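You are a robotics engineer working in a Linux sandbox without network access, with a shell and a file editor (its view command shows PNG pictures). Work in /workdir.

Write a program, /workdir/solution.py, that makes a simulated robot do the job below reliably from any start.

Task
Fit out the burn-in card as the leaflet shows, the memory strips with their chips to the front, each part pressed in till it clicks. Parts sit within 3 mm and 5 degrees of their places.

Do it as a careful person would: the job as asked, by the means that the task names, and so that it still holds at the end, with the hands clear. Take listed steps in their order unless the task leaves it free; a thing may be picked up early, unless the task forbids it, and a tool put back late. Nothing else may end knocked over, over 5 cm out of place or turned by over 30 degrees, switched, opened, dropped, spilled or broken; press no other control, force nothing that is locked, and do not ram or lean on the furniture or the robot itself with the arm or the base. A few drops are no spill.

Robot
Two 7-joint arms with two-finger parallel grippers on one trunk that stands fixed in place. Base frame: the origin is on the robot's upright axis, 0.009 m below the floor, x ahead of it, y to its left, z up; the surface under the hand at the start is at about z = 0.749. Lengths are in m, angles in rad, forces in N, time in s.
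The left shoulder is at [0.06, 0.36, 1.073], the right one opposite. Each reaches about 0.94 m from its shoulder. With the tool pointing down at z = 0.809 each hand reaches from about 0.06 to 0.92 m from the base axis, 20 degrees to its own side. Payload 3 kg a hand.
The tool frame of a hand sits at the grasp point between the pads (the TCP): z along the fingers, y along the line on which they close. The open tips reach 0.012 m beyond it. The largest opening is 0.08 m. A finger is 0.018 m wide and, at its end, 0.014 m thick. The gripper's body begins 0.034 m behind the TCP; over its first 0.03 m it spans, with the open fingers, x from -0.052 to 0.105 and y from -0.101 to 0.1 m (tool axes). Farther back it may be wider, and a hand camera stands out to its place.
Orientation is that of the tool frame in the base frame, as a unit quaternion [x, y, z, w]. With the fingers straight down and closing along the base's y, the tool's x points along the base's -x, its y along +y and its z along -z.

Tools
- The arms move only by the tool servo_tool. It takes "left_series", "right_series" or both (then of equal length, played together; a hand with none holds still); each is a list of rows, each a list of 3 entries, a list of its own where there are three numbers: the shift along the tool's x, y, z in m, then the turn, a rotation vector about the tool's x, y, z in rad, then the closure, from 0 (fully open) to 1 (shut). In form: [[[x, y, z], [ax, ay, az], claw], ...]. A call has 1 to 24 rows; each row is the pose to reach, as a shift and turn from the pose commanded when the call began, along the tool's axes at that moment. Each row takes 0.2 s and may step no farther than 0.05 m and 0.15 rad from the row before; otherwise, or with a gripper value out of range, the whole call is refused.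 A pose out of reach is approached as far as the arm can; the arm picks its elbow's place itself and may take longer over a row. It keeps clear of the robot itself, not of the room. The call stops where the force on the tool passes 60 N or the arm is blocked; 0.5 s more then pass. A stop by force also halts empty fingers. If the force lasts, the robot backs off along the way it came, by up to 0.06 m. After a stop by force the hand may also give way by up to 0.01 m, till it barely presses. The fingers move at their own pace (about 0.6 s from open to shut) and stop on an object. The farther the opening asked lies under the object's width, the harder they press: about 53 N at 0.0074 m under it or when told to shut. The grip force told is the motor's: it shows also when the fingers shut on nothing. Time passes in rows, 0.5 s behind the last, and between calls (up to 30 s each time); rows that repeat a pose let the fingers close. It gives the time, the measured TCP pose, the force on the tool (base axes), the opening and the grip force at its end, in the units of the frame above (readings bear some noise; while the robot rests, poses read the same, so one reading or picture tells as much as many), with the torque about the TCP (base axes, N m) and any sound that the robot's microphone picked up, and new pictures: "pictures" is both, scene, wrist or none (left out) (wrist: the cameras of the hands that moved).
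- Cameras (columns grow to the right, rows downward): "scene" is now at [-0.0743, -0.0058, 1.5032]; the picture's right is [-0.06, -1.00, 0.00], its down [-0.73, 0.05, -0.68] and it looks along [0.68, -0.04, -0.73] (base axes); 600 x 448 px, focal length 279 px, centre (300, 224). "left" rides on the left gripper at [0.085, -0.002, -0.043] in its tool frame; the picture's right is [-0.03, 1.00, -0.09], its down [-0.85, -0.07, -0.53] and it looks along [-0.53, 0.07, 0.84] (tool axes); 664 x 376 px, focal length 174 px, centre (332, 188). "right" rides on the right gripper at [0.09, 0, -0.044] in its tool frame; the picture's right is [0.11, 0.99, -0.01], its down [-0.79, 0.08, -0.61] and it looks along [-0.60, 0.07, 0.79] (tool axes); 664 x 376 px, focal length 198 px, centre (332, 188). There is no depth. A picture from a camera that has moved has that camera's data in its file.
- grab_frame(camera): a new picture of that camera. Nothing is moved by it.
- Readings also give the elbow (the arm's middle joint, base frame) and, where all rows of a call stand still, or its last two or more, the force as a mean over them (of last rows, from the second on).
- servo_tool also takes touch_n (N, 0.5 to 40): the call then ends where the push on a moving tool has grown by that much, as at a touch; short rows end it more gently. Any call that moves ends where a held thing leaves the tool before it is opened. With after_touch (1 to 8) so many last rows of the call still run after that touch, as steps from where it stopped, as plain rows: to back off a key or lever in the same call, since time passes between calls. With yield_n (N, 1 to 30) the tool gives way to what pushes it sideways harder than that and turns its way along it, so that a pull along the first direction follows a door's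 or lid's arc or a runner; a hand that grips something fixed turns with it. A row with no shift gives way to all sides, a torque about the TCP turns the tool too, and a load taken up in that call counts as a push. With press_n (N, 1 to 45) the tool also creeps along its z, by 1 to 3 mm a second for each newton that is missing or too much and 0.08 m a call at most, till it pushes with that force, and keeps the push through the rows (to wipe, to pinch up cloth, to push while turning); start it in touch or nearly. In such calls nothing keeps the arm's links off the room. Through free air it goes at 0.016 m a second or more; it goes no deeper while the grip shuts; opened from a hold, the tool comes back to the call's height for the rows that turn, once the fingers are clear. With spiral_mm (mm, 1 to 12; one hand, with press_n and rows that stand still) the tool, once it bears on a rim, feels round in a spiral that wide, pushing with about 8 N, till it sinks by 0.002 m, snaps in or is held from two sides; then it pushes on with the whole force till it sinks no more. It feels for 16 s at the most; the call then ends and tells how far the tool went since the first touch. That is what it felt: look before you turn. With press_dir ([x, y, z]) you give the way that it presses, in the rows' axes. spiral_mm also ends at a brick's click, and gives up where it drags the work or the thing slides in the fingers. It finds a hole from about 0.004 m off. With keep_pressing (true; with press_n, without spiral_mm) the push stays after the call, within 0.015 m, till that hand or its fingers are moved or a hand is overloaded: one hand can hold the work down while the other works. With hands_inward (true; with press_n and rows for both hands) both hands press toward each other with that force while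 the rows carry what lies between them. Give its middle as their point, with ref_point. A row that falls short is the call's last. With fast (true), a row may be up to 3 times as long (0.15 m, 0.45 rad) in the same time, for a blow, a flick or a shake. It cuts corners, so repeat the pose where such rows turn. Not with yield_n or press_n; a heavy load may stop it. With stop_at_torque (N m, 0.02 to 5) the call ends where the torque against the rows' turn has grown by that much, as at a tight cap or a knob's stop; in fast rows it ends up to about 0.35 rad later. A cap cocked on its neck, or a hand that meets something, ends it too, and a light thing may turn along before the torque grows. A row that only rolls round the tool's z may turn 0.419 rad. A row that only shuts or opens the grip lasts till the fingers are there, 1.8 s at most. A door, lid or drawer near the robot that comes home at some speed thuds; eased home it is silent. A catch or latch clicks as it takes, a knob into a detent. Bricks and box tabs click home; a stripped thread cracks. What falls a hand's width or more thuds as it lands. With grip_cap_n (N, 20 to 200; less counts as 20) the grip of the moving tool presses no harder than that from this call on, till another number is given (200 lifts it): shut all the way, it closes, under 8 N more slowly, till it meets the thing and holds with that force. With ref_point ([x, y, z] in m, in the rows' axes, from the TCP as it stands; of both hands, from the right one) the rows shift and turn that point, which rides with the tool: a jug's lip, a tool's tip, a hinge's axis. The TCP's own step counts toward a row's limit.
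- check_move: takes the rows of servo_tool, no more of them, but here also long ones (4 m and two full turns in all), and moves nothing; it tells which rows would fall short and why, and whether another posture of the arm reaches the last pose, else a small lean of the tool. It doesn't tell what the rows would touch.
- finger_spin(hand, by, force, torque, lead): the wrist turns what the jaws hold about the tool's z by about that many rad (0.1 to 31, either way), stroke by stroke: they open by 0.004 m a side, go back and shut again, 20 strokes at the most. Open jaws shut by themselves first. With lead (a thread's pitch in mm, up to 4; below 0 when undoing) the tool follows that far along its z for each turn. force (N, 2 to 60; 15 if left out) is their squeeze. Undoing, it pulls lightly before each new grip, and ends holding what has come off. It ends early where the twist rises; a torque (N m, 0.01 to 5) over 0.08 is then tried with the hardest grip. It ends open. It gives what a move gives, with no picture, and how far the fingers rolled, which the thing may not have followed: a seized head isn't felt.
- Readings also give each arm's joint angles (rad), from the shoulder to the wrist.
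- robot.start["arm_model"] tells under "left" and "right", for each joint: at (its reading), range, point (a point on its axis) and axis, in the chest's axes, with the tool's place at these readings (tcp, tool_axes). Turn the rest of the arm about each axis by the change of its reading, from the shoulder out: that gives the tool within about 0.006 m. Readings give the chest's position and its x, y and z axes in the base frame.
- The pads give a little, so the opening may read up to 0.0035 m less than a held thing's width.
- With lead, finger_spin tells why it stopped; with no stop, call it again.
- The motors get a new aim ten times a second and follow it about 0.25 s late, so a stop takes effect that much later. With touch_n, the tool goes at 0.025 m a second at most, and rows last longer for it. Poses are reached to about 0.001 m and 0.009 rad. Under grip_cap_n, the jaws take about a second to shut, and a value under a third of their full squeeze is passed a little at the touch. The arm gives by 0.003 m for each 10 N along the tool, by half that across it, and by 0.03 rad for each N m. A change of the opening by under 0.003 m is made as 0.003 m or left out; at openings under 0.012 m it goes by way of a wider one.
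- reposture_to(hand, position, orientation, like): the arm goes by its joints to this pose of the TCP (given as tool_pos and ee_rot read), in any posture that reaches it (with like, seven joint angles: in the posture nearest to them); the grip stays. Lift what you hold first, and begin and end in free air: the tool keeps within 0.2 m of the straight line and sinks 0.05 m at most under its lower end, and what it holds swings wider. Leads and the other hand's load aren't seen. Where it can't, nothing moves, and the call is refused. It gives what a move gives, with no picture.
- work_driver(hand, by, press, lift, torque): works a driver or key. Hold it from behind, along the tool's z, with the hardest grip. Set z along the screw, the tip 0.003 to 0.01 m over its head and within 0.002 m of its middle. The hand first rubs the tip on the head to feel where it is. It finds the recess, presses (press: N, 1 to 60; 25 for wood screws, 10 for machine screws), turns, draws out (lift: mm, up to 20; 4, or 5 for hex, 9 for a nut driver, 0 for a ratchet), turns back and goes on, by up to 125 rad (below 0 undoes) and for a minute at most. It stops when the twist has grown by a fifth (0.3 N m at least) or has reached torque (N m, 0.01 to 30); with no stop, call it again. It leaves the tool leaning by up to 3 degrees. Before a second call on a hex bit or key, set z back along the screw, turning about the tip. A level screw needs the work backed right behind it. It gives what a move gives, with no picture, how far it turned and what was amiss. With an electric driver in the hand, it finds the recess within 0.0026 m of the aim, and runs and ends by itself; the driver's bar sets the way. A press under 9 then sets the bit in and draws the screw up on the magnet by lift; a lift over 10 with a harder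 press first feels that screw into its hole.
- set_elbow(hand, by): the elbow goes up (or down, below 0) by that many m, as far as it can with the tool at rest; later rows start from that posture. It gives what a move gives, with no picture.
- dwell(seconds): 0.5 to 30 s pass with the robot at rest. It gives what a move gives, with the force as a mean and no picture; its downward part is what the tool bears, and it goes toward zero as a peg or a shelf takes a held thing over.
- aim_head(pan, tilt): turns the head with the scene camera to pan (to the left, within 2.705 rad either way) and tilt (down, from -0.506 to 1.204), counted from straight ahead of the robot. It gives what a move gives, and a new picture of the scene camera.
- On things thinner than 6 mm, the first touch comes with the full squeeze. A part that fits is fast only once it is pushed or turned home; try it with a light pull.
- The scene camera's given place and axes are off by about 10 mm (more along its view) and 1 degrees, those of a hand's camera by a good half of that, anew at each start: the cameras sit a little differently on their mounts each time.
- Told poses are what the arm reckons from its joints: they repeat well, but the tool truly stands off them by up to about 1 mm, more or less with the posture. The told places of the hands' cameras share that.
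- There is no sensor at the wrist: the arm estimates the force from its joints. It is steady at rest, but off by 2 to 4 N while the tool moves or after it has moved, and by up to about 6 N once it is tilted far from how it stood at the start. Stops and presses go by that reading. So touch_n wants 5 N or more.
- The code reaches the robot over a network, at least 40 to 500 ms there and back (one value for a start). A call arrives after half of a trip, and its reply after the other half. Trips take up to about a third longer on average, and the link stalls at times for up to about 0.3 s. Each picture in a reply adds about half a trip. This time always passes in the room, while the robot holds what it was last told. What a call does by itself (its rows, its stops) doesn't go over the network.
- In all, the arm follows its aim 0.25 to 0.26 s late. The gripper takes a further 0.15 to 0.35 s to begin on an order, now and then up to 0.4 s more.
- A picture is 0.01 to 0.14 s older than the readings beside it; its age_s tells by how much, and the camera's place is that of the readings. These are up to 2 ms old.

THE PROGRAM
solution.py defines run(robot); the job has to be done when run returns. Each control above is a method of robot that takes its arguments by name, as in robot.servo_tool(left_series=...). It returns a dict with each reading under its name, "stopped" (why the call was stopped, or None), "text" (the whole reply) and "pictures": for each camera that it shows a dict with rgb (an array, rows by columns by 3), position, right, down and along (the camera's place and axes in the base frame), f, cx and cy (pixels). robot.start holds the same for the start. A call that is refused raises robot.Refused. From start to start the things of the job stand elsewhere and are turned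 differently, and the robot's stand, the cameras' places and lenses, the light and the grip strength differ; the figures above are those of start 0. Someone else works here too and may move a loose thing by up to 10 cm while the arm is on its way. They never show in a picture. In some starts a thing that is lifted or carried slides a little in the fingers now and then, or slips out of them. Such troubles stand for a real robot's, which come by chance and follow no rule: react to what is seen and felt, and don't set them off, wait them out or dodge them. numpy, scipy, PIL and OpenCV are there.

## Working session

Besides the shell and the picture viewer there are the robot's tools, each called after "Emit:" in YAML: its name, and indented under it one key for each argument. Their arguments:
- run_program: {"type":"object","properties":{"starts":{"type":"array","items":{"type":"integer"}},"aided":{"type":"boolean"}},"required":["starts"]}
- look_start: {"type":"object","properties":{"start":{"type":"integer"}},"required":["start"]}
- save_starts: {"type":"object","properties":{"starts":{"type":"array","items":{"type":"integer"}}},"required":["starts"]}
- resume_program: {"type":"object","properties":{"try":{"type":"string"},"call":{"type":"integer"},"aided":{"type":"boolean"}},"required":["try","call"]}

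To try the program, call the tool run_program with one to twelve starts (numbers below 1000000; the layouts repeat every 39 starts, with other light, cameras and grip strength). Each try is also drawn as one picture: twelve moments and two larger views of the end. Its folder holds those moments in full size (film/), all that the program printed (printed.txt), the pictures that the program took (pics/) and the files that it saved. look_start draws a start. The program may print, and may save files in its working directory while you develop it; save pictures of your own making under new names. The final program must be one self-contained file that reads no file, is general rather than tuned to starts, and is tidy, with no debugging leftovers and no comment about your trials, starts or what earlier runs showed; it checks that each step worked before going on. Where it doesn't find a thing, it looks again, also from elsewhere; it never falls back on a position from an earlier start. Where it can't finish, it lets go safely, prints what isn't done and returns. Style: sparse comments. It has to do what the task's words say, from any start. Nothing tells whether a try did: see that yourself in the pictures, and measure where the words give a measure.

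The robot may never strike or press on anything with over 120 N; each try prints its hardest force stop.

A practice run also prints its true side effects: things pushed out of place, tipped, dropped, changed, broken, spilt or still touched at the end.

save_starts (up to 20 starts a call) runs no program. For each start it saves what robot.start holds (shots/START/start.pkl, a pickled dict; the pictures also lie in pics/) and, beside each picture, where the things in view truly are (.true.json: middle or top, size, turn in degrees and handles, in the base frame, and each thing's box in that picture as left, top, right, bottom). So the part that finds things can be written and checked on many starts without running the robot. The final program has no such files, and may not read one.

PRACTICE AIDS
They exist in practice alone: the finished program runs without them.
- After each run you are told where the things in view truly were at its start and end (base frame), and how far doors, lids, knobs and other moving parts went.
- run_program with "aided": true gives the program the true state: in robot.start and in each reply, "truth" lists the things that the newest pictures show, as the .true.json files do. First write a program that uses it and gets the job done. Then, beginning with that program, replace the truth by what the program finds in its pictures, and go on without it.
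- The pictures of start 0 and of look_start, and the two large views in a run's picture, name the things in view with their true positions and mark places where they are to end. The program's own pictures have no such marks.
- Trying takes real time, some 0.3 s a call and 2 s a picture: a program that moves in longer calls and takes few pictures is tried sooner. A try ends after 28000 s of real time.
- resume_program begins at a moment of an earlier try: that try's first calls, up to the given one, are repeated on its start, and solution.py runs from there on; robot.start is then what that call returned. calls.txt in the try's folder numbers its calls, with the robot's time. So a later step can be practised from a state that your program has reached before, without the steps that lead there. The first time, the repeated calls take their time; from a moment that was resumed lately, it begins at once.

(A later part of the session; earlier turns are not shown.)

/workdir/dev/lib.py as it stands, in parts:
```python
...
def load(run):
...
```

```bash
cd /workdir && cat src/40_parts.py src/45_bench.py
```

```text
# ---------------------------------------------------------------- finding the parts

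TONES = (36, 36, 24)
FLAT = (3, 3, .3, .01, .01, 2)
BOTH_WAYS = frame(R=turn([0 * Z, 180 * Z]))
FACES_UP = turn([[0, 0, 0], [90, 0, 0], [0, 90, 0], [180, 0, 0], [-90, 0, 0], [0, -90, 0]])


def tone_of(rgb):
    r, g, b = np.moveaxis(np.log(rgb + 14 + .25 * rgb.max(-1, keepdims=True)), -1, 0)
    bins = (r - g + 1) / .07, (g - b + 1) / .07, (np.log(rgb.mean(-1) + 14) - 2.6) / .14
    return np.ravel_multi_index([k.astype(int) for k in bins], TONES, mode='clip')


def tone_shares(tones):
    counts = np.bincount(tones.ravel(), minlength=np.prod(TONES)).reshape(TONES) / max(tones.size, 1)
    return ndimage.gaussian_filter(counts, .7).ravel().astype(np.float32)


@lru_cache
def tones_of(material):
    """How often a material shows each tone under varied dye, shade and glare."""
    random, count, colour = np.random.default_rng(0), 200000, np.array(COLOURS[material])
    dyed = np.maximum(random.normal(colour, .035 * colour + .1 * np.ptp(colour), (count, 3)), 0)
    shade = np.exp(random.uniform(*((-1.7, .6) if material in METALS else (-1.2, .2)), (count, 1)))
    glare = random.exponential(40 if colour.max() > 150 else 15, (count, 1))
    return tone_shares(tone_of(np.minimum(np.hypot(dyed * shade, glare), 300)))


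def colour_odds(shot, materials, known, surroundings, window=np.s_[:, :]):
    """Log odds that each pixel shows each material, and neither the surroundings nor one of the known solids."""
    tones = tone_of(np.maximum((shot.smooth()[window] / 16) ** 2 - 8, 0))
    usual = tone_shares(tones[surroundings[window] > 0])[tones] + 2e-5
    for material in {material for material, _ in known} - METALS:
        cover = np.zeros_like(shot.open)
        for points in (points for other, points in known if other == material):
            shot.paint(cover, points, 1)
        usual += cv2.dilate(cover, None)[window] * tones_of(material)[tones]
    odds = [np.log(np.clip(tones_of(material)[tones] / usual, .7 if material in METALS else .1, 10)) for material in materials]
    return np.array(odds) * shot.open[window]


def edge_field(image):
    """The strength (up to 1) and doubled direction of the edge at each pixel."""
    dx, dy = np.atleast_3d(cv2.Sobel(image, -1, 1, 0), cv2.Sobel(image, -1, 0, 1))
    xx, xy, yy = (dx * dx).sum(2), (dx * dy).sum(2), (dy * dy).sum(2)
    return np.dstack([yy - xx, -2 * xy]) / (xx + yy + 3000)[..., None]


class Evidence:
    """Rates poses of a shape near a place by colours and edges."""

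    def __init__(self, shots, shape, place, known):
        self.shape, self.views = shape, []
        radius = norm(shape.corners, axis=1).max() + 45
        for shot in shots:
            if not shot.sees(place + 25 * CORNERS).any():
                continue
            outline = shot.project(place + CORNERS * [radius, radius, 25])
            low, high = np.clip([outline.min(0), outline.max(0)], 0, shot.open.shape[::-1]).astype(int)
            window = np.s_[low[1]:high[1], low[0]:high[0]]
            surroundings = shot.open.copy()
            shot.paint(surroundings, place + rod(0, 0, -5, 15, radius - 42), 0)
            odds = colour_odds(shot, shape.materials, known, surroundings, window)
            field = edge_field(shot.smooth()[window]) * shot.open[window][..., None]
            matrix = shot.matrix - np.outer([*low, 0], shot.matrix[2])
            self.views.append((shot.eye, matrix, odds, field))

    @lru_cache(4)
    def blurred(self, blur):
        return [(cv2.GaussianBlur(np.vstack(odds), (0, 0), blur), cv2.GaussianBlur(field, (0, 0), blur))
                for _, _, odds, field in self.views]

    def rate(self, poses, blur):
        """Sums the colour odds over the faces and the agreement along the edges, as a mean over the views."""
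        faces, materials, areas, edges, along, lengths = self.shape.aspects
        points = np.c_[np.vstack([faces, edges, along]), np.arange(len(faces) + 2 * len(edges)) < len(faces) + len(edges)]
        colours = outlines = np.zeros(len(poses))
        for (eye, matrix, odds, _), (stack, field) in zip(self.views, self.blurred(blur)):
            sight = (np.einsum('ni,nij->nj', eye - poses[:, :3, 3], poses[:, :3, :3]) @ SIGHTS.T).argmax(1)
            q = np.swapaxes(matrix @ poses, 0, 1).astype(np.float32) @ points.T.astype(np.float32)
            f, e, a = np.split(q, [len(faces), len(faces) + len(edges)], 2)
            rows = np.clip(f[1] / f[2], 0, odds.shape[1] - 1) + (materials * odds.shape[1]).astype(np.float32)
            colours = colours + (cv2.remap(stack, f[0] / f[2], rows, cv2.INTER_LINEAR) * areas[sight]).sum(1)
            uv = e[:2] / e[2]
            du, dv = a[:2] - uv * a[2]
            c, s = cv2.split(cv2.remap(field, *uv, cv2.INTER_LINEAR))
            found = (c * (du * du - dv * dv) + 2 * s * du * dv) / (du * du + dv * dv + 1)
            outlines = outlines + ((found - .15) * lengths[sight]).sum(1)
        return (colours + 8 * outlines) / max(len(self.views), 1)


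def search_poses(evidence, seeds, spread, table=0, axes=np.eye(3), free=1):
    """Climbs from the seeds along the free axes, dropping the worse ones; gives the best distinct poses."""
    random, size = np.random.default_rng(0), np.ptp(evidence.shape.corners, axis=0)
    steps = np.r_[1, 1, 1, [160 / norm(size)] * 3] * free * np.kron(np.eye(2), axes)
    corners = evidence.shape.corners[ConvexHull(evidence.shape.corners).vertices]
    scores = np.concatenate([evidence.rate(seeds[k:k + 1000], 2) for k in range(0, len(seeds), 1000)])
    seeds = seeds[np.argsort(-scores)[:200]]
    for keep, children, strides, blur in ((60, 6, (spread, spread / 2, 2, 2), 2), (24, 14, (2, 2, 1.5, 1.5), 1.4),
                                          (5, 24, (1.2, 1, .8, .6, .4, .3), .7)):
        for stride in strides:
            moves = random.normal(0, stride, (len(seeds) * children, 7))
            moves[::children] = 0
            tries = nudged(np.repeat(seeds, children, 0), moves[:, :6] @ steps.T)
            tries = tries @ frame(R=turn(moves[:, 6:] * X * np.min(free) * 80 / norm(size[1:])))
            sunk = np.maximum(table - 1.5 - (tries[:, 2, :3] @ corners.T).min(1) - tries[:, 2, 3], 0)
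            scores = (evidence.rate(tries, blur) - 40 * sunk).reshape(len(seeds), children)
            seeds = tries[np.arange(len(seeds)) * children + scores.argmax(1)]
        ranked, kept = seeds[np.argsort(-scores.max(1))], []
        while len(ranked) and len(kept) < keep:
            kept.append(ranked[0])
            alike = (ranked[:, :3, 2] @ ranked[0, :3, 2] > .96) & (abs(ranked[:, :3, 0] @ ranked[0, :3, 0]) > .96)
            ranked = ranked[~alike | (norm(ranked[:, :3, 3] - ranked[0, :3, 3], axis=1) > 2.5)]
        seeds = np.array(kept)
    return seeds


def levelled(shape, T):
    """The pose turned so that the shape lies on its nearest broad side."""
    hull = ConvexHull(shape.corners)
    a, b, c = np.moveaxis(shape.corners[hull.simplices], 1, 0)
    normals = hull.equations[norm(np.cross(b - a, c - a), axis=1) > hull.area / 25, :3] @ T[:3, :3].T
    return nudged(T, np.r_[0, 0, 0, swing(normals[normals[:, 2].argmin()], -Z)])


def best_fit(shots, evidence, poses, spread, axes=np.eye(3)):
    """Fits the poses to the edges, then shakes the best one out of any false hold."""
    fits = [fit_edges(shots, evidence.shape, T, spread, axes) for T in poses]
    ratings = evidence.rate(np.array([T for T, _ in fits]), .7)
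    best = fits[np.argmax(ratings / (abs(ratings).max() + 1) + [share for _, share in fits])]
    for shake in np.random.default_rng(0).normal(0, .6, (10, 6)) * np.minimum(spread, 3) @ np.kron(np.eye(2), axes).T:
        if .3 < best[1] < .72:
            fit = fit_edges(shots, evidence.shape, nudged(best[0], shake), spread, axes)
            best = max(best, fit, key=lambda each: each[1])
    return best


def resting_poses(shape, place, faces, offsets, pitch):
    rests = frame(np.outer(-(faces[:, 2] @ shape.corners.T).min(1), Z), faces)
    yaws = frame(place, turn(np.outer(range(0, 360, pitch), Z)))
    return (yaws[:, None, None] @ frame(list(itertools.product(*offsets)))[:, None] @ rests).reshape(-1, 4, 4)


def locate(shots, shape, place, table, known):
    """The likeliest pose of a part lying near the place, and the share of its edges that agree."""
    if np.ptp(shape.corners) > 100:
        seeds = resting_poses(shape, place, FACES_UP[[1, 4]], ((-18, 0, 18), range(-30, 31, 6), (-3, 12)), 8)
    else:
        seeds = resting_poses(shape, place, FACES_UP, ((-6, 0, 6), (-6, 0, 6), (-4, 2, 10)), 15)
    evidence = Evidence(shots[::2], shape, place, known)
    T, share = best_fit(shots, evidence, search_poses(evidence, seeds, 4, table), [2, 2, 2, 8, 8, 8])
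    rest, rest_share = best_fit(shots, evidence, [levelled(shape, T)], [2, 2, 2, .01, .01, 8])
    return (rest, rest_share) if rest_share > share - .05 and norm(difference(rest, T)[3:]) < 15 else (T, share)


def locate_holder(shots, shape, place, table):
    seeds = resting_poses(shape, [*place[:2], table], FACES_UP[:1], (range(-30, 31, 10), range(-30, 31, 10), [0]), 6)
    evidence = Evidence(shots[::2], shape, place, ())
    T = search_poses(evidence, seeds, 4, free=[1, 1, 0, 0, 0, 1])[0]
    return max((fit_edges(shots, shape, T @ way, FLAT) for way in BOTH_WAYS), key=lambda fit: fit[1])


def stripes(grey):
    fine = 12 * (cv2.GaussianBlur(grey, (0, 0), .5) - cv2.GaussianBlur(grey, (0, 0), .9))
    order = norm(cv2.GaussianBlur(edge_field(fine[..., None]), (0, 0), 1.5), axis=2)
    return 5 * cv2.morphologyEx(order, cv2.MORPH_OPEN, np.ones((12, 12))) ** 2


def likely_places(shots, kind, middle, reach, known):
    """Places within reach where the kind's colour, or the heat sink's fins, stand out; the best first."""
    material, cell = MODELS[kind][0][0], 2.5
    size = {'holder': 55, 'strip': 40, 'fuse': 4}.get(kind, 7) / cell
    levels, half = (5, 14, 22, 30), int(reach / cell)
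    sums = np.zeros((len(levels), 2 * half + 1, 2 * half + 1, 2), np.float32)
    for shot in shots:
        v, u = np.indices(shot.open.shape)
        steepness = np.maximum(-np.dstack([u, v, shot.open]) @ inv(shot.matrix[:, :3])[2], 0)
        weight = np.minimum(220 * steepness / (shot.eye[2] - middle[2]), 1.2) ** 4 * shot.open
        look = shot.smooth()[..., 1] if kind == 'sink' else np.maximum(colour_odds(shot, [material], known, shot.open)[0], -.5)
        image = np.dstack([look, weight]).astype(np.float32)
        for total, level in zip(sums, levels):
            value, weight = cv2.split(shot.flatten(image, frame(middle + level * Z), cell / 2, [2 * half] * 2))
            total += cv2.pyrDown(np.dstack([(stripes(value) if kind == 'sink' else value) * weight, weight]))
    means = sums[..., 0] / (sums[..., 1] + .3)
    scores = np.max([cv2.GaussianBlur(mean, (0, 0), size) - cv2.GaussianBlur(mean, (0, 0), 2.5 * size) for mean in means], 0)
    v, u = np.nonzero((scores == ndimage.maximum_filter(scores, 17)) & (scores > .03) & (means.max(0) > -.3))
    offsets = np.c_[u - half, v - half, 0 * u + 5] * cell
    return middle + offsets[np.argsort(-scores[v, u] / (1 + (norm(offsets, axis=1) / (.7 * reach)) ** 4))]


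def greenness(shot):
    r, g, b = cv2.split(shot.smooth())
    return np.clip((g - np.maximum(r, b)) / 8, 0, 1)


def standing_strips(shots, place, table, scale):
    """The poses of the upright strips near the place, found by their bright top edges."""
    greens, lines, strips = [greenness(shot) for shot in shots], [], []
    ridges = [green * np.minimum(.3 + cv2.morphologyEx(green * shot.smooth()[..., 1], cv2.MORPH_TOPHAT, np.ones((5, 5))) / 25, 1)
              for shot, green in zip(shots, greens)]
    for level in range(29, 46, 2):
        middle = np.r_[place[:2], table + level]
        total, count = cv2.split(sum(shot.flatten(np.dstack([ridge * shot.open, shot.open]), frame(middle), 1, (140, 140))
                                     for shot, ridge in zip(shots, ridges)))
        mean = total / np.maximum(count, .6 * len(shots))
        for yaw in np.arange(0, 180, .75):
            rows = cv2.warpAffine(mean, cv2.getRotationMatrix2D((140, 140), yaw, 1), mean.shape)
            rows = cv2.blur(rows, (2 * int(67 * scale) + 1, 1), borderType=cv2.BORDER_CONSTANT)
            lines += [(rows[v].max(), frame(middle, turn(Z * yaw)) @ frame([rows[v].argmax() - 140, v - 140, -14 * scale]))
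                      for v in np.flatnonzero(rows.max(1) > .65)]
    chips = np.array([(x, 0, z) for x in CHIPS for z in (2, 5)]) * scale
    for _, T in sorted(lines, key=lambda line: -line[0]):
        if all(abs((T - other)[:3, 3] @ other[:3, 1]) > 12 for other in strips):
            sides = [(unit(shot.eye - T[:3, 3]) @ T[:3, 1], sample(green, shot.project(apply(T, chips))[None]).mean())
                     for shot, green in zip(shots, greens)]
            vote = sum(side ** 3 * (green - .4) for side, green in sides)
            strips.append(T @ frame(R=turn(Z * 180 * (vote < 0))))
    return strips


def refine_strips(shots, shape, strips):
    """Fits the upright strips, either way round, to shots of their two sides."""
    masks, fits = [shot.open for shot in shots], []
    for T in strips:
        for shot, mask in zip(shots, masks):
            nearer = [other for other in strips if (other - T)[:3, 3] @ T[:3, 1] * ((shot.eye - T[:3, 3]) @ T[:3, 1]) > 0]
            shot.open = mask.copy()
            shot.cover([apply(other, shape.corners) for other in nearer] + [apply(T, box(0, 0, -18, -8, 140, 3))])
        starts = T @ frame(np.outer((-2, 0, 2), Z))[:, None] @ BOTH_WAYS
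        fits.append(best_fit(shots, Evidence(shots, shape, T[:3, 3], ()), starts.reshape(-1, 4, 4), [2, 2, 2, 3, 1, 1], T[:3, :3]))
    for shot, mask in zip(shots, masks):
        shot.open = mask
    return fits


def locate_held(shots, shape, poses, mismatch):
    """A part's pose in the tool frame, from the other hand's shots, which share a shift of about the mismatch."""
    def residuals(x):
        for shot in shots:
            shot.correct(shot.camera.error + np.r_[x[6:], 0, 0, 0])
        return misses(shots, matches, nudged(T, x))

    slides = itertools.product(range(-6, 7, 3), [0], range(-6, 13, 3), [0], range(-48, 49, 8), [0])
    slides = nudged(np.eye(4), np.array(list(slides)))
    evidence = Evidence(shots, shape, poses[0][:3, 3], ())
    found = search_poses(evidence, np.vstack([slides @ T for T in poses]), 1.5, free=[1, .2, 1, 0, 1, 0])
    T, _ = best_fit(shots, evidence, [*poses, *found], [2, 1, 2, 1, 5, 1])
    x = np.zeros(9)
    for reach in (4, 3, 2, 1.5, 1.2):
        matches = [match_edges(shot, shape, nudged(T, x), reach) for shot in shots]
        x, _ = solve(residuals, x, 0, [2, 1, 2, 2, 5, 2] + [mismatch] * 3, reach / 4)
        errors = residuals(x)
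    return nudged(T, x), agreement(errors * .7, matches)


# ---------------------------------------------------------------- the bench

class Bench:
    """What is known of the card, the plug holder and everything else on the bench."""

    def __init__(self):
        self.card, self.table, self.scale, self.holder = frame([650, 0, 755]), 755 - BOARD, 1., None
        self.fitted, self.pairs, self.cloud = [], [], np.zeros((0, 3))
        self.chart()

    def shape(self, kind):
        return shape_of(kind, self.scale)

    def seats(self, kind, mouth):
        """The poses in which a part may sit in its socket."""
        corners = self.shape(kind).corners
        foot = corners[corners[:, 2] < corners[:, 2].min() + .1].mean(0)
        seat = self.card @ frame((mouth - PLUNGE[kind] * Z) * self.scale - foot)
        return seat @ BOTH_WAYS[:1 if kind == 'strip' else 2]

    def card_solids(self):
        solids = [(material, points * self.scale) for material, points in card_solids()]
        return solids + [solid for kind, T in self.fitted for solid in placed(self.shape(kind).solids, T)]

    def known(self):
        holder = [] if self.holder is None else placed(self.shape('holder').solids, self.holder)
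        return placed(self.card_solids(), self.card) + holder

    def see(self, shots):
        """Takes in stereo pairs of shots."""
        points = np.vstack([stereo(a, b) for a, b in zip(shots[::2], shots[1::2])])
        points = np.vstack([self.cloud, points[points[:, 2] > self.table + 3]])
        _, distinct = np.unique((points / 1.4).astype(int) @ [2 ** 24, 2 ** 12, 1], return_index=True)
        self.cloud = without_strays(carve(points[distinct], shots), self.table)
        self.chart()

    def beside(self, solids, margin):
        """The cloud without the points over or under the solids."""
        return self.cloud[Relief(*AREA).add_solids(solids).grown(margin).depth(self.cloud) < -500]

    def chart(self, modelled=(), margin=5, others=()):
        """Draws the height maps, in which the others stand in for the cloud at the modelled solids."""
        self.exact = Relief(*AREA, self.table).add_solids([points for _, points in self.known()] + list(others))
        cloud = self.beside([apply(self.card, self.card_solids()[0][1]), *modelled], margin)
        self.seen = Relief(*AREA).add_points(cloud[self.exact.grown(4).depth(cloud) < 0])
        heights = np.maximum(self.seen.heights, np.where(self.exact.heights > self.table + .1, self.exact.heights, -1e3))
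        self.near, self.wide = Relief(*AREA, heights).grown(3), Relief(*AREA, np.maximum(heights, self.table)).grown(12)

    def crowding(self, poses, gap):
        """A cost for how near the hand comes to things in each pose; endless where it would hit them."""
        costs = []
        for k in range(0, len(poses), 200):
            fingers, body = (apply(poses[k:k + 200], points) for points in hand_points(round(gap)))
            hits = (self.exact.depth(fingers).max(1) > .5) | (self.near.depth(body).max(1) > 0)
            hits |= body[..., 2].min(1) < self.table + 3
            cost = np.clip(self.near.depth(fingers), 0, 6).sum(1) / 120 + np.clip(self.seen.depth(fingers), 0, 8).sum(1) / 25
            costs += list(np.where(hits, np.inf, cost + np.clip(self.wide.depth(body).max(1), 0, 12) / 8))
        return np.array(costs)

    def in_sight(self, place, eyes):
        rays = place + 12 * Z + unit(eyes - place)[:, None] * np.arange(45, 200, 4)[:, None]
        return (self.near.depth(rays) > 0).sum(1) < 2


@lru_cache
def shape_of(kind, scale):
    return Shape(MODELS[kind], scale, {'holder': 3, 'strip': 2}.get(kind, 1.2))


def placed(solids, T):
    return [(material, apply(T, points)) for material, points in solids]


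# ---------------------------------------------------------------- ways to hold a part

AREA = (200, -750), (1200, 750), 1.5
SLACK = 7


def skin(solids, spacing):
    points, random = [], np.random.default_rng(0)
    for corners in solids:
        for a, b, c in corners[ConvexHull(corners).simplices]:
            points += list(random.dirichlet([.5] * 3, int(2 * norm(np.cross(b - a, c - a)) / spacing ** 2)) @ [a, b, c])
    _, distinct = np.unique(np.round(np.array(points) / spacing), axis=0, return_index=True)
    return np.vstack([*solids, np.array(points)[distinct]])


@lru_cache
def hand_points(gap):
    solids = hand_solids(gap)
    return skin(solids[-4:], 3.5), skin(solids[:-4], 15)


@lru_cache
def hand_relief(gap):
    """The room that a hand takes up while it comes along its z and closes to the gap."""
    area, solids = ((-200, -200), (200, 200), .5), hand_solids(gap)
    relief = Relief(*area).add_solids(solids[-4:] + hand_solids(gap + SLACK)[-4:]).grown(1.2)
    relief.heights = np.maximum(relief.heights, Relief(*area).add_solids(solids[:-4]).grown(2.5).heights)
    return relief


def hold_costs(grips, half):
    """Costs of tool poses in a part's frame: for a weak hold, and for pressing the part in like that."""
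    weak, awkward = [], []
    for grip in grips:
        across = np.eye(3)[abs(grip[:3, 1]).argmax()]
        face = face_points(tuple(half * (1 - across)))
        x, _, z = ((face - grip[:3, 3]) @ grip[:3, :3]).T
        contact = face[(abs(x) < 8.4) & (z > -9.5) & (z < 11.6)]
        share = min(len(contact) / np.prod(np.minimum(4 * half * (1 - across) + 1, 34)), 1)
        middle, extent = (contact.mean(0), norm(contact.std(0)) + .1) if len(contact) else (half, .1)
        weak.append(.6 * (1 / share - 1) + norm(middle) / 40 if share > .15 else np.inf)
        awkward.append(6 * norm(middle[:2]) / half[0] + 4 / extent + 8 * (1 + grip[2, 2]) if grip[2, 2] < -.74 else np.inf)
    return np.array(weak), np.array(awkward)


@lru_cache
def face_points(half):
    return np.array(list(itertools.product(*[np.linspace(-h, h, int(4 * h) + 1) for h in half])))


@lru_cache
def grips_of(kind, scale):
    """For each way of closing on the part: the width, tool poses in the part's frame, and their two costs."""
    half, groups = np.array(BODY[kind]) * scale / 2, []
    sides = (0, 10, 20, 32, 45) if kind == 'strip' else (0, 4, 8, 10, 12)
    offsets = itertools.product(sorted({*sides, *np.negative(sides)}), [0], np.array([-7, -4, -2.5, -1.7, -.8, .8, 2, 4, 6.5]) - 12)
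    offsets = frame(list(offsets))
    for axis in (Y, Z) if kind == 'strip' else (X, Y):
        width, start = 2 * half @ axis, Y if axis[2] else -Z
        turns = [turn(axis * k) @ np.c_[np.cross(way * axis, start), way * axis, start]
                 for k in range(0, 360, 10) for way in (1, -1)]
        grips = (frame(R=np.array(turns))[:, None] @ offsets).reshape(-1, 4, 4)
        closed = Relief((-200, -200), (200, 200), .5).add_solids(hand_solids(width + 2.6))
        grips = grips[[closed.depth(apply(T, shape_of(kind, scale).edge)).max() < -2 for T in inv(grips)]]
        weak, awkward = hold_costs(grips, half)
        groups.append((width, *(each[weak < np.inf] for each in (grips, weak, awkward))))
    return groups


def rough_grips(shape, T):
    """For each direction of closing, the width of the part at T and tool poses that hold it anyhow."""
    corners = apply(T, shape.corners) - T[:3, 3]
    offsets = frame(list(itertools.product((-6, 0, 6), [0], (-8, -11.2, -10.5 - corners[:, 2].max() / 2))))
    for azimuth in range(0, 360, 15):
        turns = np.array([tool(azimuth, tilt) for tilt in (-24, -12, 0, 15, 30, 45)])
        span = corners @ turns[0, :, 1]
        if np.ptp(span) < 55:
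            middle = T[:3, 3] + turns[0, :, 1] * (span.min() + span.max()) / 2
            yield np.ptp(span), (frame(middle, turns)[:, None] @ offsets).reshape(-1, 4, 4)


def best_takers(grips, width, takers, room=0):
    """For each grip, the cheapest of the takers (cost, width, grip) for which it leaves room, and the cost."""
    costs, choices = np.full(len(grips), np.inf), np.zeros(len(grips), int)
    points = np.vstack([*hand_points(round(width)), hand_points(round(width + SLACK))[0]])
    tips = np.array([(x, y * (width / 2 + 1), z) for x in (-8, 8) for y in (-1, 1) for z in (-9, 2, 11)])
    for index, (cost, other_width, other) in enumerate(takers):
        apart = np.degrees(np.arccos(np.clip(grips[:, :3, 2] @ other[:3, 2], -1, 1)))
        total = cost + ((apart - 85) / 35) ** 2
        k = np.flatnonzero((apart > 45) & (total < costs - .1))
        for some in (tips, points[::12], points):
            k = k[hand_relief(other_width).depth(apply(inv(other) @ grips[k], some)).max(1) < -room]
        costs[k], choices[k] = total[k], index
    return costs, choices
```

```bash
cd /workdir && cat dev/wrap.py dev/ed.py dev/lib.py dev/sim.py dev/tr.sh dev/q.py; ls runs | tail -8; ls
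```

```text
import pickle, time, traceback, copy
np.set_printoptions(suppress=True, precision=2, linewidth=200)
SKIP = ()
KEPT, LOG, JOB = [], [], []
NAMES = {'flash': 'flash carrier', 'sink': 'heat sink', 'relay': 'orange relay', 'fuse': 'blade fuse', 'link': 'bias link', 'strip': 'memory strip'}
def log(*a):
    import re
    LOG.append(re.sub(r'(?<=\S) +', ' ', ' '.join(str(x) for x in a)).replace('[ ', '[').replace(' ]', ']'))
def keep(tag, shots, *a):
    KEPT.append((tag, [dict({k: copy.deepcopy(v) for k, v in s.__dict__.items() if k not in ('rgb', 'open', 'bare', 'camera')}, camera=dict(s.camera.__dict__), n=NUM[id(s.rgb)], open=cv2.imencode('.png', s.open)[1]) for s in shots], copy.deepcopy(a), len(LOG)))
NUM, Q = {}, []
def off(job, T):
    if 'truth' not in job.robot.start: return ''
    c = apply(T, (job.shape.corners.min(0) + job.shape.corners.max(0)) / 2)
    ts = [t for t in job.robot.truth if t['name'] == NAMES[job.kind]]
    if not ts: return 'off ?'
    t = min(ts, key=lambda t: norm(np.array(t['centre']) * 1000 - c)); m = 180 if job.kind == 'strip' else 90
    return f"off {(np.array(t['centre']) * 1000 - c).round(1)} yaw {(t['yaw'] - heading(T[:3, 0]) + m) % (2 * m) - m:.0f} tilt {t['tilt']}/{np.degrees(np.arccos(np.clip(T[2, 2], -1, 1))):.0f}"
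class Spy:
    def __init__(s, r): s.r, s.truth, s.n, s.calls = r, [], 0, 0
    def __getattr__(s, k):
        f = getattr(s.r, k)
        if k in ('start', 'Refused'): return f
        def g(**kw):
            r = f(**kw); s.calls += 1
            if 'left_elbow' in r: Q.append((s.calls, len(LOG), r['time_s'], *[np.r_[r[n + '_joint angles'], r[n + '_elbow'], r[n + '_tool_pos'], r[n + '_ee_rot'], r[n + '_opening'], r[n + '_ft_force']] for n in ('right', 'left')]))
            if r.get('truth'): s.truth = r['truth']
            if k == 'grab_frame': NUM[id(r['pictures'][kw['camera']]['rgb'])] = s.n; s.n += 1
            return r
        return g
_run, _Job = run, Job
def Job(robot):
    JOB.append(_Job(robot)); return JOB[-1]
def run(robot):
    t0, spy = time.process_time(), Spy(robot)
    try: _run(spy)
    except Exception: log('CRASH', traceback.format_exc()[-900:])
    open('log.txt', 'w').write('\n'.join(LOG) + '\n')
    pickle.dump(Q, open('q.pkl', 'wb'))
    pickle.dump((JOB[0].bench.scale, KEPT), open('kept.pkl', 'wb'))
    print('fitted', len(JOB[0].bench.fitted), 'calls', spy.calls, 'pics', spy.n, 'cpu', round(time.process_time() - t0), [l[8:50] if l[0] == 'T' else l[-200:] for l in LOG if l.startswith(('TROUBLE', 'CRASH'))][:8])
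def sub(f, a, b):
    import glob
    f = glob.glob(f'/workdir/src/{f}*')[0]
    s = open(f).read(); assert s.count(a) == 1, (f, s.count(a), a); open(f, 'w').write(s.replace(a, b))
def between(f, a, b, new):
    import glob
    f = glob.glob(f'/workdir/src/{f}*')[0]
    s = open(f).read(); assert s.count(a) == 1, (f, s.count(a), a)
    i = s.index(a); k = s.index(b, i + 1) if b else len(s)
    open(f, 'w').write(s[:i] + new + s[k:])
import sys, glob, pickle, time, os
os.environ['OMP_NUM_THREADS'] = os.environ['OPENBLAS_NUM_THREADS'] = '1'
sys.path.insert(0, '/workdir')
from mont import grid, up, wr
for _f in sorted(glob.glob('/workdir/src/*.py')): exec(compile(open(_f).read(), _f, 'exec'))
np.set_printoptions(suppress=True, precision=2, linewidth=200)
def load(run):
    if isinstance(run, int): run = [r for r in sorted(glob.glob(f'/workdir/runs/*_start{run}')) if os.path.exists(r + '/data.pkl')][-1]
    d = pickle.load(open(run + '/data.pkl', 'rb'))
    files = sorted((f for f in glob.glob(run + '/pics/*.png') if not os.path.basename(f).startswith('000_')), key=lambda f: int(os.path.basename(f).split('_')[0]))
    cams = {k: Camera() for k in ('left', 'right')}
    for k in cams: cams[k].error = d['err'][k]
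    if os.path.exists(run + '/cal.pkl'):
        d['cal'] = pickle.load(open(run + '/cal.pkl', 'rb'))
        for k in cams: cams[k].error, cams[k].gain = d['cal'][k][2:]
        d['card'], d['scale'] = d['cal']['right'][0], (d['cal']['right'][1] + d['cal']['left'][1]) / 2
    d['table'] = d['card'][2, 3] - BOARD * d['scale']
    shots = []
    for f, l in zip(files, d['log']):
        s = Shot(dict(l['pic'], rgb=cv2.imread(f)[..., ::-1].copy()), cams[l['arm']], np.eye(4))
        h=hand_solids(l['gap']); s.cover([apply(l['hand'],q) for q in h[:1]+h[-4:]])
        s.tag, s.arm, s.truth, s.q = l['tag'], l['arm'], l.get('truth'), l.get('q')
        shots.append(s)
    d['shots'], d['cams'], d['run'] = shots, cams, run
    front=apply(d['card'],np.array([(x,y,-BOARD) for x in range(-200,201,20) for y in range(-220,-99,20)]))
    for k in cams:
        cams[k].mat=np.median(np.vstack([sample(s.rgb,s.project(front)[None])[0][s.sees(front)] for s in shots if s.arm==k and s.tag=='cal']),0)
    return d
def overlay(shot, shape, T, s=4, pad=8, gamma=.7, colour=(255, 0, 255), more=()):
    u = shot.project(apply(T, shape.corners))
    a = np.maximum(u.min(0).astype(int) - pad, 0); b = u.max(0).astype(int) + pad
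    crop = shot.rgb[a[1]:b[1], a[0]:b[0]]
    if not crop.size: return np.zeros((8, 8, 3), np.uint8)
    im = up((255 * (crop / 255.) ** gamma).astype(np.uint8), s)
    for sh, TT, col in [(shape, T, colour)] + list(more):
        if col is None: continue
        k = sh.visible_edges(apply(inv(TT), shot.eye))
        for q in (shot.project(apply(TT, sh.edge[k])) - a + .5) * s - .5: cv2.circle(im, (int(q[0] * 8), int(q[1] * 8)), 7, col, -1, cv2.LINE_AA, 3)
    return im
ALL = (0, 1, 2, 3, 6, 9, 10, 12, 14, 15, 17, 18, 50)
KIND = {'flash carrier': 'flash', 'heat sink': 'sink', 'orange relay': 'relay', 'blade fuse': 'fuse', 'bias link': 'link', 'memory strip': 'strip', 'memory strip holder': 'rack', 'plug holder': 'holder'}
def groups(d):
    g = {}
    for s in d['shots']:
        if isinstance(s.tag, tuple): g.setdefault(s.tag[1], []).append(s)
    return sorted([(KIND[v[0].tag[0]], np.array(v[0].tag[2]) * 1000, v) for v in g.values()], key=lambda e: e[0])
def crop(s, p, half, z):
    u = s.project(np.array(p, float))
    return up(cv2.getRectSubPix(s.rgb, (2 * half, 2 * half), (round(u[0]) + .5, round(u[1]) + .5)), z)
cv2.setNumThreads(1)
def pmap(f, xs):
    from multiprocessing import Pool
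    return Pool(2).map(f, xs, 1)
def kept(run, tags=None):
    if isinstance(run, int): run = [r for r in sorted(glob.glob(f'/workdir/runs/*_start{run}')) if os.path.exists(r + '/kept.pkl')][-1]
    scale, K = pickle.load(open(run + '/kept.pkl', 'rb'))
    files = sorted((f for f in glob.glob(run + '/pics/*.png') if not os.path.basename(f).startswith('000_')), key=lambda f: int(os.path.basename(f).split('_')[0]))
    out = []
    for tag, shots, a, line in K:
        if tags and tag not in tags: continue
        S = []
        for e in shots:
            s = Shot.__new__(Shot); s.__dict__.update(e); s.camera = Camera(); s.camera.__dict__.update(e['camera'])
            s.rgb = cv2.imread(files[e['n']])[..., ::-1].copy(); s.open = cv2.imdecode(e['open'], 0); S.append(s)
        out.append((S, *a))
    return scale, out
from lib import *
import lib
lib.log=log=lambda *a: print(*a)
lib.keep=lambda *a: None
lib.off=lambda *a: ''
class R:
    start={f'{n}_{k}':v for n in('left','right') for k,v in dict(tool_pos=[.4,0,1.],ee_rot=[0,1,0,0],opening=.08).items()}
def job_from(run, n=0):
    scale,K=kept(run,['survey'])
    j=Job(R()); b=j.bench; b.scale=scale
    j.survey_shots,b.cloud,b.card,b.holder,b.fitted=K[n]; b.chart()
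    return j
def upto(j,n):
    so=[(k,m) for k,ms in STEPS for m in ms]; b=j.bench
    b.fitted=[(k,inv(b.card)@b.seats(k,m)[0]) for k,m in so[:n]]; b.chart(); j.kind,j.mouth=so[n]
# usage: tr.sh start [before]
r=$(ls -d /workdir/runs/*_start$1 | tail -1); echo "== $r"
grep -n -v "push\|heard\|track\|^leads\|^holder\|fitted off" $r/log.txt | grep -B${2:-5} "TROUBLE\|CRASH" | cut -c1-${3:-170}
import pickle,sys,glob,numpy as np
import cv2
r=sorted(glob.glob(f'/workdir/runs/*_start{sys.argv[1]}'))[-1]
Q=pickle.load(open(r+'/q.pkl','rb')); t=np.array([q[2] for q in Q])
im=np.full((640,1500,3),255,np.uint8)
cols=[(0,0,255),(0,160,0),(255,0,0),(0,0,0),(0,180,220),(200,0,200),(190,190,190)]
for a in (0,1):
    J=np.array([q[3+a] for q in Q])
    for v in range(-3,4): cv2.line(im,(0,160+320*a-v*50),(1500,160+320*a-v*50),(225,)*3 if v else (120,)*3)
    for k in (6,0,1,2,3,4,5): cv2.polylines(im,[np.c_[t/t[-1]*1500,160+320*a-J[:,k]*50].astype(np.int32)],False,cols[k],1,cv2.LINE_AA)
for s in range(0,int(t[-1]),200): cv2.putText(im,str(s),(int(s/t[-1]*1500),325),0,.4,(0,0,0))
cv2.imwrite('/workdir/v/a.png',im)
015_start0
016_start0
017_start0
018_start0
018_start1
018_start2
018_start3
019_start3
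base.py
build.sh
cal0.pkl
cal0.py
dev
mont.py
o.py
pics
pr.sh
runs
shots
solution.py
src
start0
t.py
tr.py
v
```

```bash
cd /workdir && head -40 runs/019_start3/log.txt | cut -c1-260; python3 - <<'E'
import pickle,numpy as np
np.set_printoptions(suppress=True,precision=2,linewidth=200)
Q=pickle.load(open('runs/019_start3/q.pkl','rb'))
for q in Q[:60]: print(q[0],q[1],round(q[2],1),q[3][:7],(q[3][10:13]*1000).round())
E
```

```text
None None t 0.0
card like 0.71
! right [536. -48. 864.] None ['right hand out of reach, approached as far as the arm can: row 4 (row 4: joint 7 at its end (1 is at the shoulder); short by 0.001 m and 0.052 rad)']
check 6 [505. 2. 45.] right hand would fall short: row 1, 2, 3, 4, 5, 6 (row 1: joint 7 at its end (1 is at the shoulder); short by 0.008 m and 0.332 ra
check 6 [451. 16. 45.] right hand would fall short: row 1, 2, 3, 4, 5, 6 (row 1: joint 7 at its end (1 is at the shoulder); short by 0.003 m and 0.244 ra
check 7 [370. 4. -135.] right hand would fall short: row 1, 2, 3 (row 1: joint 7 at its end (1 is at the shoulder); short by 0.006 m and 0.89 rad; another
check 6 [468. 0. 45.] right hand would fall short: row 1, 2, 3, 4, 5, 6 (row 1: joint 7 at its end (1 is at the shoulder); short by 0.015 m and 0.332 ra
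check 6 [421. 17. 45.] right hand would fall short: row 1, 2, 3, 4, 5, 6 (row 1: joint 7 at its end (1 is at the shoulder); short by 0.007 m and 0.244 ra
check 7 [415. 19. -135.] right hand would fall short: row 1, 2, 3, 4, 5 (row 1: joint 7 at its end (1 is at the shoulder); short by 0.006 m and 0.105 rad; 
check 7 [527. 59. 45.] right hand would fall short: row 1, 2, 3, 4, 5, 6, 7 (row 1: joint 7 at its end (1 is at the shoulder); short by 0.008 m and 0.105
check 6 [446. 41. 45.] right hand would fall short: row 1, 2, 3, 4, 5, 6 (row 1: joint 7 at its end (1 is at the shoulder); short by 0.024 m and 0.332 ra
check 6 [610. 79. 45.] right hand would fall short: row 1, 2, 3, 4, 5, 6 (row 1: joint 7 at its end (1 is at the shoulder); short by 0.016 m and 0.209 ra
check 6 [369. 21. 45.] right hand would fall short: row 1, 2, 3, 4, 5, 6 (row 1: joint 7 at its end (1 is at the shoulder); short by 0.011 m and 0.209 ra
check 6 [304. -1. 45.] right hand would fall short: row 1, 2, 3, 4, 5, 6 (row 1: joint 7 at its end (1 is at the shoulder); short by 0.018 m and 0.227 ra
check 7 [519. 63. 45.] right hand would fall short: row 1, 2, 3, 4, 5, 6, 7 (row 1: joint 7 at its end (1 is at the shoulder); short by 0.01 m and 0.105 
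check 6 [430. 44. 45.] right hand would fall short: row 1, 2, 3, 4, 5, 6 (row 1: joint 7 at its end (1 is at the shoulder); short by 0.032 m and 0.332 ra
check 6 [608. 82. 45.] right hand would fall short: row 1, 2, 3, 4, 5, 6 (row 1: joint 7 at its end (1 is at the shoulder); short by 0.02 m and 0.209 rad
check 6 [344. 25. 45.] right hand would fall short: row 1, 2, 3, 4, 5, 6 (row 1: joint 7 at its end (1 is at the shoulder); short by 0.015 m and 0.209 ra
check 6 [676. 78. 45.] right hand would fall short: row 1, 2, 3, 4, 5, 6 (row 1: joint 7 at its end (1 is at the shoulder); short by 0.012 m and 0.209 ra
check 7 [624. 59. 45.] right hand would fall short: row 1, 2, 3, 4, 5, 6, 7 (row 1: joint 7 at its end (1 is at the shoulder); short by 0.011 m and 0.209
check 7 [573. 42. 45.] right hand would fall short: row 1, 2, 3, 4, 5, 6, 7 (row 1: joint 7 at its end (1 is at the shoulder); short by 0.005 m and 0.105
check 6 [525. 24. 45.] right hand would fall short: row 1, 2, 3, 4, 5, 6 (row 1: joint 7 at its end (1 is at the shoulder); short by 0.01 m and 0.244 rad
check 6 [666. 80. 45.] right hand would fall short: row 1, 2, 3, 4, 5, 6 (row 1: joint 7 at its end (1 is at the shoulder); short by 0.01 m and 0.209 rad
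check 7 [607. 60. 45.] right hand would fall short: row 1, 2, 3, 4, 5, 6, 7 (row 1: joint 7 at its end (1 is at the shoulder); short by 0.008 m and 0.209
check 7 [549. 42. 45.] right hand would fall short: row 1, 2, 3, 4, 5, 6, 7 (row 1: joint 7 at its end (1 is at the shoulder); short by 0.003 m and 0.105
check 6 [496. 24. 45.] right hand would fall short: row 1, 2, 3, 4, 5, 6 (row 1: joint 7 at its end (1 is at the shoulder); short by 0.005 m and 0.244 ra
check 7 [578. 52. -70.] right hand would fall short: row 1, 2, 3, 4, 5, 6, 7 (row 1: joint 7 at its end (1 is at the shoulder); short by 0.012 m and 0.332
check 6 [592. 58. -79.] right hand would fall short: row 1, 2, 3, 4, 5, 6 (row 1: joint 7 at its end (1 is at the shoulder); short by 0.026 m and 0.611 ra
check 7 [569. 47. -58.] right hand would fall short: row 1, 2, 3, 4, 5, 6, 7 (row 1: joint 7 at its end (1 is at the shoulder); short by 0.011 m and 0.332
check 7 [609. 66. -86.] right hand would fall short: row 1, 2, 3, 4, 5, 6, 7 (row 1: joint 7 at its end (1 is at the shoulder); short by 0.005 m and 0.105
check 7 [584. 55. -71.] right hand would fall short: row 1, 2, 3, 4, 5, 6, 7 (row 1: joint 7 at its end (1 is at the shoulder); short by 0.015 m and 0.332
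check 6 [600. 61. -79.] right hand would fall short: row 1, 2, 3, 4, 5, 6 (row 1: joint 7 at its end (1 is at the shoulder); short by 0.032 m and 0.611 ra
check 7 [573. 51. -60.] right hand would fall short: row 1, 2, 3, 4, 5, 6, 7 (row 1: joint 7 at its end (1 is at the shoulder); short by 0.014 m and 0.332
check 7 [620. 69. -86.] right hand would fall short: row 1, 2, 3, 4, 5, 6, 7 (row 1: joint 7 at its end (1 is at the shoulder); short by 0.006 m and 0.105
check 7 [593. 52. -15.] right hand would fall short: row 1, 2, 3, 4, 5, 6 (row 1: joint 7 at its end (1 is at the shoulder); short by 0.009 m and 0.349 ra
check 7 [580. 45. -25.] right hand would fall short: row 1, 2, 3, 4, 5, 6 (row 1: joint 7 at its end (1 is at the shoulder); short by 0.006 m and 0.244 ra
check 7 [610. 60. -7.] right hand would fall short: row 1, 2, 3, 4, 5, 6 (row 1: joint 7 at its end (1 is at the shoulder); short by 0.013 m and 0.436 ra
check 7 [571. 42. -37.] right hand would fall short: row 1, 2, 3, 4, 5, 6, 7 (row 1: joint 7 at its end (1 is at the shoulder); short by 0.006 m and 0.244
check 7 [568. 41. -51.] right hand would fall short: row 1, 2, 3, 4, 5, 6, 7 (row 1: joint 7 at its end (1 is at the shoulder); short by 0.006 m and 0.244
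check 7 [589. 55. -17.] right hand would fall short: row 1, 2, 3, 4, 5, 6 (row 1: joint 7 at its end (1 is at the shoulder); short by 0.008 m and 0.349 ra
1 1 3.3 [ 0.22 -0.14  0.1   2.33  0.02  0.95  0.31] [ 521. -207. 1036.]
2 1 5.7 [ 0.05 -0.29 -0.13  2.36 -0.05  1.21 -0.05] [ 483. -400. 1070.]
4 1 7.2 [ 0.1  -0.29 -0.05  2.36 -0.01  1.21  0.05] [ 483. -340. 1070.]
6 1 10.5 [0.33 0.13 0.22 1.89 0.05 1.25 0.53] [ 540.  -59. 1070.]
8 1 12.0 [0.39 0.23 0.26 1.76 0.03 1.27 0.63] [ 540.    0. 1070.]
10 1 16.2 [-0.1   0.06 -0.18  2.26 -0.09  1.16 -0.23] [ 491. -500.  960.]
11 1 18.5 [-0.1   0.06 -0.18  2.26 -0.09  1.16 -0.23] [ 490. -500.  960.]
13 1 20.1 [-0.1   0.06 -0.18  2.26 -0.09  1.16 -0.23] [ 491. -500.  960.]
15 1 24.0 [-0.1   0.06 -0.18  2.26 -0.09  1.16 -0.23] [ 490. -500.  960.]
17 1 25.7 [-0.1   0.06 -0.18  2.26 -0.09  1.16 -0.23] [ 491. -499.  960.]
20 2 33.6 [-0.1   0.06 -0.18  2.26 -0.09  1.16 -0.23] [ 490. -500.  960.]
21 2 37.6 [0.34 0.64 0.12 1.68 0.43 0.97 1.07] [627. -23. 872.]
24 2 40.7 [ 0.91  0.58 -0.2   1.78 -0.21  0.82  1.79] [568.  53. 878.]
27 2 46.5 [ 0.39  0.47  0.27  2.04 -0.58  0.56 -0.78] [557.  17. 872.]
28 2 52.0 [-0.14  0.5   0.7   2.2  -1.06  0.38 -3.4 ] [545. -21. 868.]
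29 2 53.7 [-0.58  0.88  1.18  2.18 -1.52  0.73 -3.64] [543. -26. 866.]
100 73 66.4 [-0.62  0.95  1.24  2.18 -1.57  0.8  -3.64] [543. -28. 866.]
101 74 67.4 [-0.63  0.97  1.25  2.19 -1.58  0.81 -3.64] [542. -29. 867.]
102 76 72.8 [-0.34  0.05  0.07  2.26 -0.11  1.17 -0.21] [ 490. -500.  960.]
103 77 76.9 [-0.34  0.06  0.07  2.26 -0.11  1.17 -0.22] [ 490. -500.  960.]
106 77 80.0 [-0.34  0.06  0.07  2.26 -0.11  1.17 -0.22] [ 490. -500.  960.]
109 77 85.0 [-0.34  0.06  0.07  2.26 -0.11  1.17 -0.22] [ 490. -500.  960.]
112 77 87.7 [-0.34  0.06  0.07  2.26 -0.11  1.17 -0.22] [ 490. -500.  960.]
115 77 90.6 [-0.34  0.06  0.07  2.26 -0.11  1.17 -0.22] [ 490. -500.  960.]
118 77 95.7 [-0.34  0.06  0.07  2.26 -0.11  1.17 -0.22] [ 490. -500.  960.]
121 77 98.7 [-0.34  0.06  0.06  2.26 -0.11  1.17 -0.22] [ 490. -500.  960.]
124 77 104.2 [-0.34  0.06  0.06  2.26 -0.11  1.17 -0.22] [ 490. -500.  960.]
127 77 106.8 [-0.34  0.06  0.06  2.26 -0.11  1.17 -0.22] [ 490. -500.  960.]
130 77 109.6 [-0.34  0.06  0.06  2.26 -0.11  1.17 -0.22] [ 490. -500.  960.]
133 79 118.2 [-0.34  0.06  0.06  2.26 -0.11  1.17 -0.22] [ 490. -500.  960.]
134 79 121.2 [-0.34  0.06  0.06  2.26 -0.11  1.17 -0.22] [ 490. -500.  960.]
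136 79 126.5 [ 0.31  0.33  0.58  2.15 -0.55  1.21 -0.38] [412. -29. 901.]
138 79 127.9 [ 0.32  0.25  0.62  2.24 -0.5   1.18 -0.35] [372. -31. 901.]
141 79 131.0 [ 0.08  0.09  0.42  2.43 -0.39  1.1  -0.38] [ 432. -212.  901.]
143 79 132.5 [ 0.12  0.03  0.46  2.5  -0.33  1.09 -0.34] [ 394. -196.  901.]
146 79 135.5 [-0.15  0.12  0.17  2.38 -0.39  1.09 -0.43] [ 476. -402.  900.]
148 79 137.0 [-0.11  0.06  0.21  2.45 -0.35  1.09 -0.39] [ 450. -370.  900.]
151 79 140.6 [-0.05  0.78  0.21  1.35 -0.56  1.39 -0.73] [ 736. -371.  902.]
153 79 142.1 [-0.05  0.67  0.22  1.54 -0.55  1.33 -0.66] [ 700. -351.  901.]
156 79 145.6 [ 0.07  0.33  0.39  2.12 -0.74  1.04 -0.75] [ 572. -198.  902.]
158 79 147.1 [ 0.07  0.24  0.4   2.26 -0.72  0.99 -0.72] [ 532. -202.  901.]
161 79 150.1 [ 0.16  0.87  0.29  1.21 -0.66  1.44 -0.78] [ 744. -197.  903.]
163 79 151.6 [ 0.14  0.74  0.32  1.43 -0.65  1.37 -0.7 ] [ 704. -189.  903.]
166 79 155.1 [ 0.35  0.9   0.36  1.21 -0.83  1.32 -1.04] [720. -28. 902.]
168 79 156.6 [ 0.28  0.76  0.41  1.45 -0.85  1.25 -0.96] [683. -44. 902.]
171 79 162.5 [-0.38  0.05  0.1   2.27 -0.11  1.15 -0.23] [ 490. -500.  959.]
172 79 163.3 [-0.38  0.05  0.1   2.27 -0.11  1.15 -0.23] [ 490. -500.  959.]
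174 79 168.9 [-0.38  0.05  0.1   2.27 -0.11  1.15 -0.23] [ 490. -500.  959.]
175 79 170.2 [-0.38  0.05  0.1   2.27 -0.11  1.15 -0.23] [ 490. -500.  959.]
177 79 171.6 [-0.38  0.05  0.1   2.27 -0.11  1.15 -0.23] [ 490. -500.  960.]
180 79 175.9 [-0.38  0.05  0.1   2.27 -0.11  1.15 -0.23] [ 490. -500.  960.]
182 79 177.4 [-0.38  0.05  0.1   2.27 -0.11  1.15 -0.23] [ 490. -500.  960.]
185 79 180.7 [-0.38  0.05  0.1   2.27 -0.11  1.15 -0.23] [ 490. -500.  959.]
187 79 182.2 [-0.38  0.05  0.1   2.27 -0.11  1.15 -0.23] [ 490. -500.  960.]
190 79 185.3 [-0.38  0.05  0.1   2.27 -0.11  1.15 -0.23] [ 490. -500.  960.]
192 79 186.8 [-0.38  0.05  0.1   2.27 -0.11  1.15 -0.23] [ 490. -500.  959.]
195 80 196.2 [-0.38  0.05  0.1   2.27 -0.11  1.15 -0.23] [ 490. -500.  959.]
197 80 197.7 [-0.38  0.05  0.1   2.27 -0.11  1.15 -0.23] [ 490. -500.  960.]
200 80 203.1 [-0.38  0.05  0.1   2.27 -0.11  1.15 -0.23] [ 490. -500.  959.]
202 80 204.6 [-0.38  0.05  0.1   2.27 -0.11  1.15 -0.23] [ 490. -500.  960.]
```

```bash
cd /workdir && python3 - <<'E'
import pickle,numpy as np,glob,pprint
f=sorted(glob.glob('shots/*/start.pkl'))
print(f[:30])
s=pickle.load(open(f[0],'rb'))
pprint.pprint(s['arm_model'],width=200)
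E
```

```text
['shots/0/start.pkl', 'shots/1/start.pkl', 'shots/10/start.pkl', 'shots/11/start.pkl', 'shots/12/start.pkl', 'shots/13/start.pkl', 'shots/14/start.pkl', 'shots/15/start.pkl', 'shots/16/start.pkl', 'shots/17/start.pkl', 'shots/18/start.pkl', 'shots/19/start.pkl', 'shots/2/start.pkl', 'shots/3/start.pkl', 'shots/4/start.pkl', 'shots/5/start.pkl', 'shots/6/start.pkl', 'shots/7/start.pkl', 'shots/8/start.pkl', 'shots/9/start.pkl']
{'left': {'at': [0.16127, -0.30648, 0.12741, 2.59146, 0.05114, 0.85608, 0.24888],
          'axis': [[0.0, 0.0, -1.0], [0.1606, 0.987, 0.0], [0.2978, -0.0484, -0.9534], [0.2788, 0.9596, 0.0383], [-0.7311, 0.1862, 0.6563], [0.2466, 0.9691, -0.0003], [0.0013, 0.0, 1.0]],
          'point': [[0.06, 0.36, 0.0], [0.06, 0.36, 0.0], [-0.0341, 0.3753, 0.3013], [0.0412, 0.3524, 0.326], [0.3734, 0.2635, 0.1361], [0.3734, 0.2635, 0.1361], [0.4585, 0.2418, 0.029]],
          'range': [[-2.86234, 2.86234], [-1.72788, 1.72788], [-2.86234, 2.86234], [0.10472, 3.03687], [-2.86234, 2.86234], [-0.57596, 3.12414], [-3.64774, 2.07694]],
          'slides': [False, False, False, False, False, False, False],
          'tcp': [0.4584, 0.2418, -0.071],
          'tool_axes': [[-1.0, 0.0002, 0.0013], [0.0002, 1.0, 0.0], [-0.0013, 0.0, -1.0]]},
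 'right': {'at': [0.5592, -0.28187, 0.1494, 2.31535, 0.04608, 1.10584, 0.68173],
           'axis': [[0.0, 0.0, 1.0], [-0.5306, 0.8477, 0.0], [-0.2357, -0.1476, 0.9605], [-0.6459, 0.7623, -0.0414], [0.6937, 0.5634, -0.4486], [-0.6305, 0.7762, -0.0002], [-0.0001, -0.0003, -1.0]],
           'point': [[0.06, -0.36, 0.0], [0.06, -0.36, 0.0], [-0.0145, -0.4066, 0.3035], [0.0454, -0.3546, 0.3262], [0.3381, -0.112, 0.2276], [0.3381, -0.112, 0.2276], [0.4064, -0.0566, 0.1206]],
           'range': [[-2.86234, 2.86234], [-1.72788, 1.72788], [-2.86234, 2.86234], [0.10472, 3.03687], [-2.86234, 2.86234], [-0.57596, 3.12414], [-3.64774, 2.07694]],
           'slides': [False, False, False, False, False, False, False],
           'tcp': [0.4064, -0.0566, 0.0206],
           'tool_axes': [[-1.0, -0.0005, 0.0001], [-0.0005, 1.0, -0.0003], [-0.0001, -0.0003, -1.0]]}}
```

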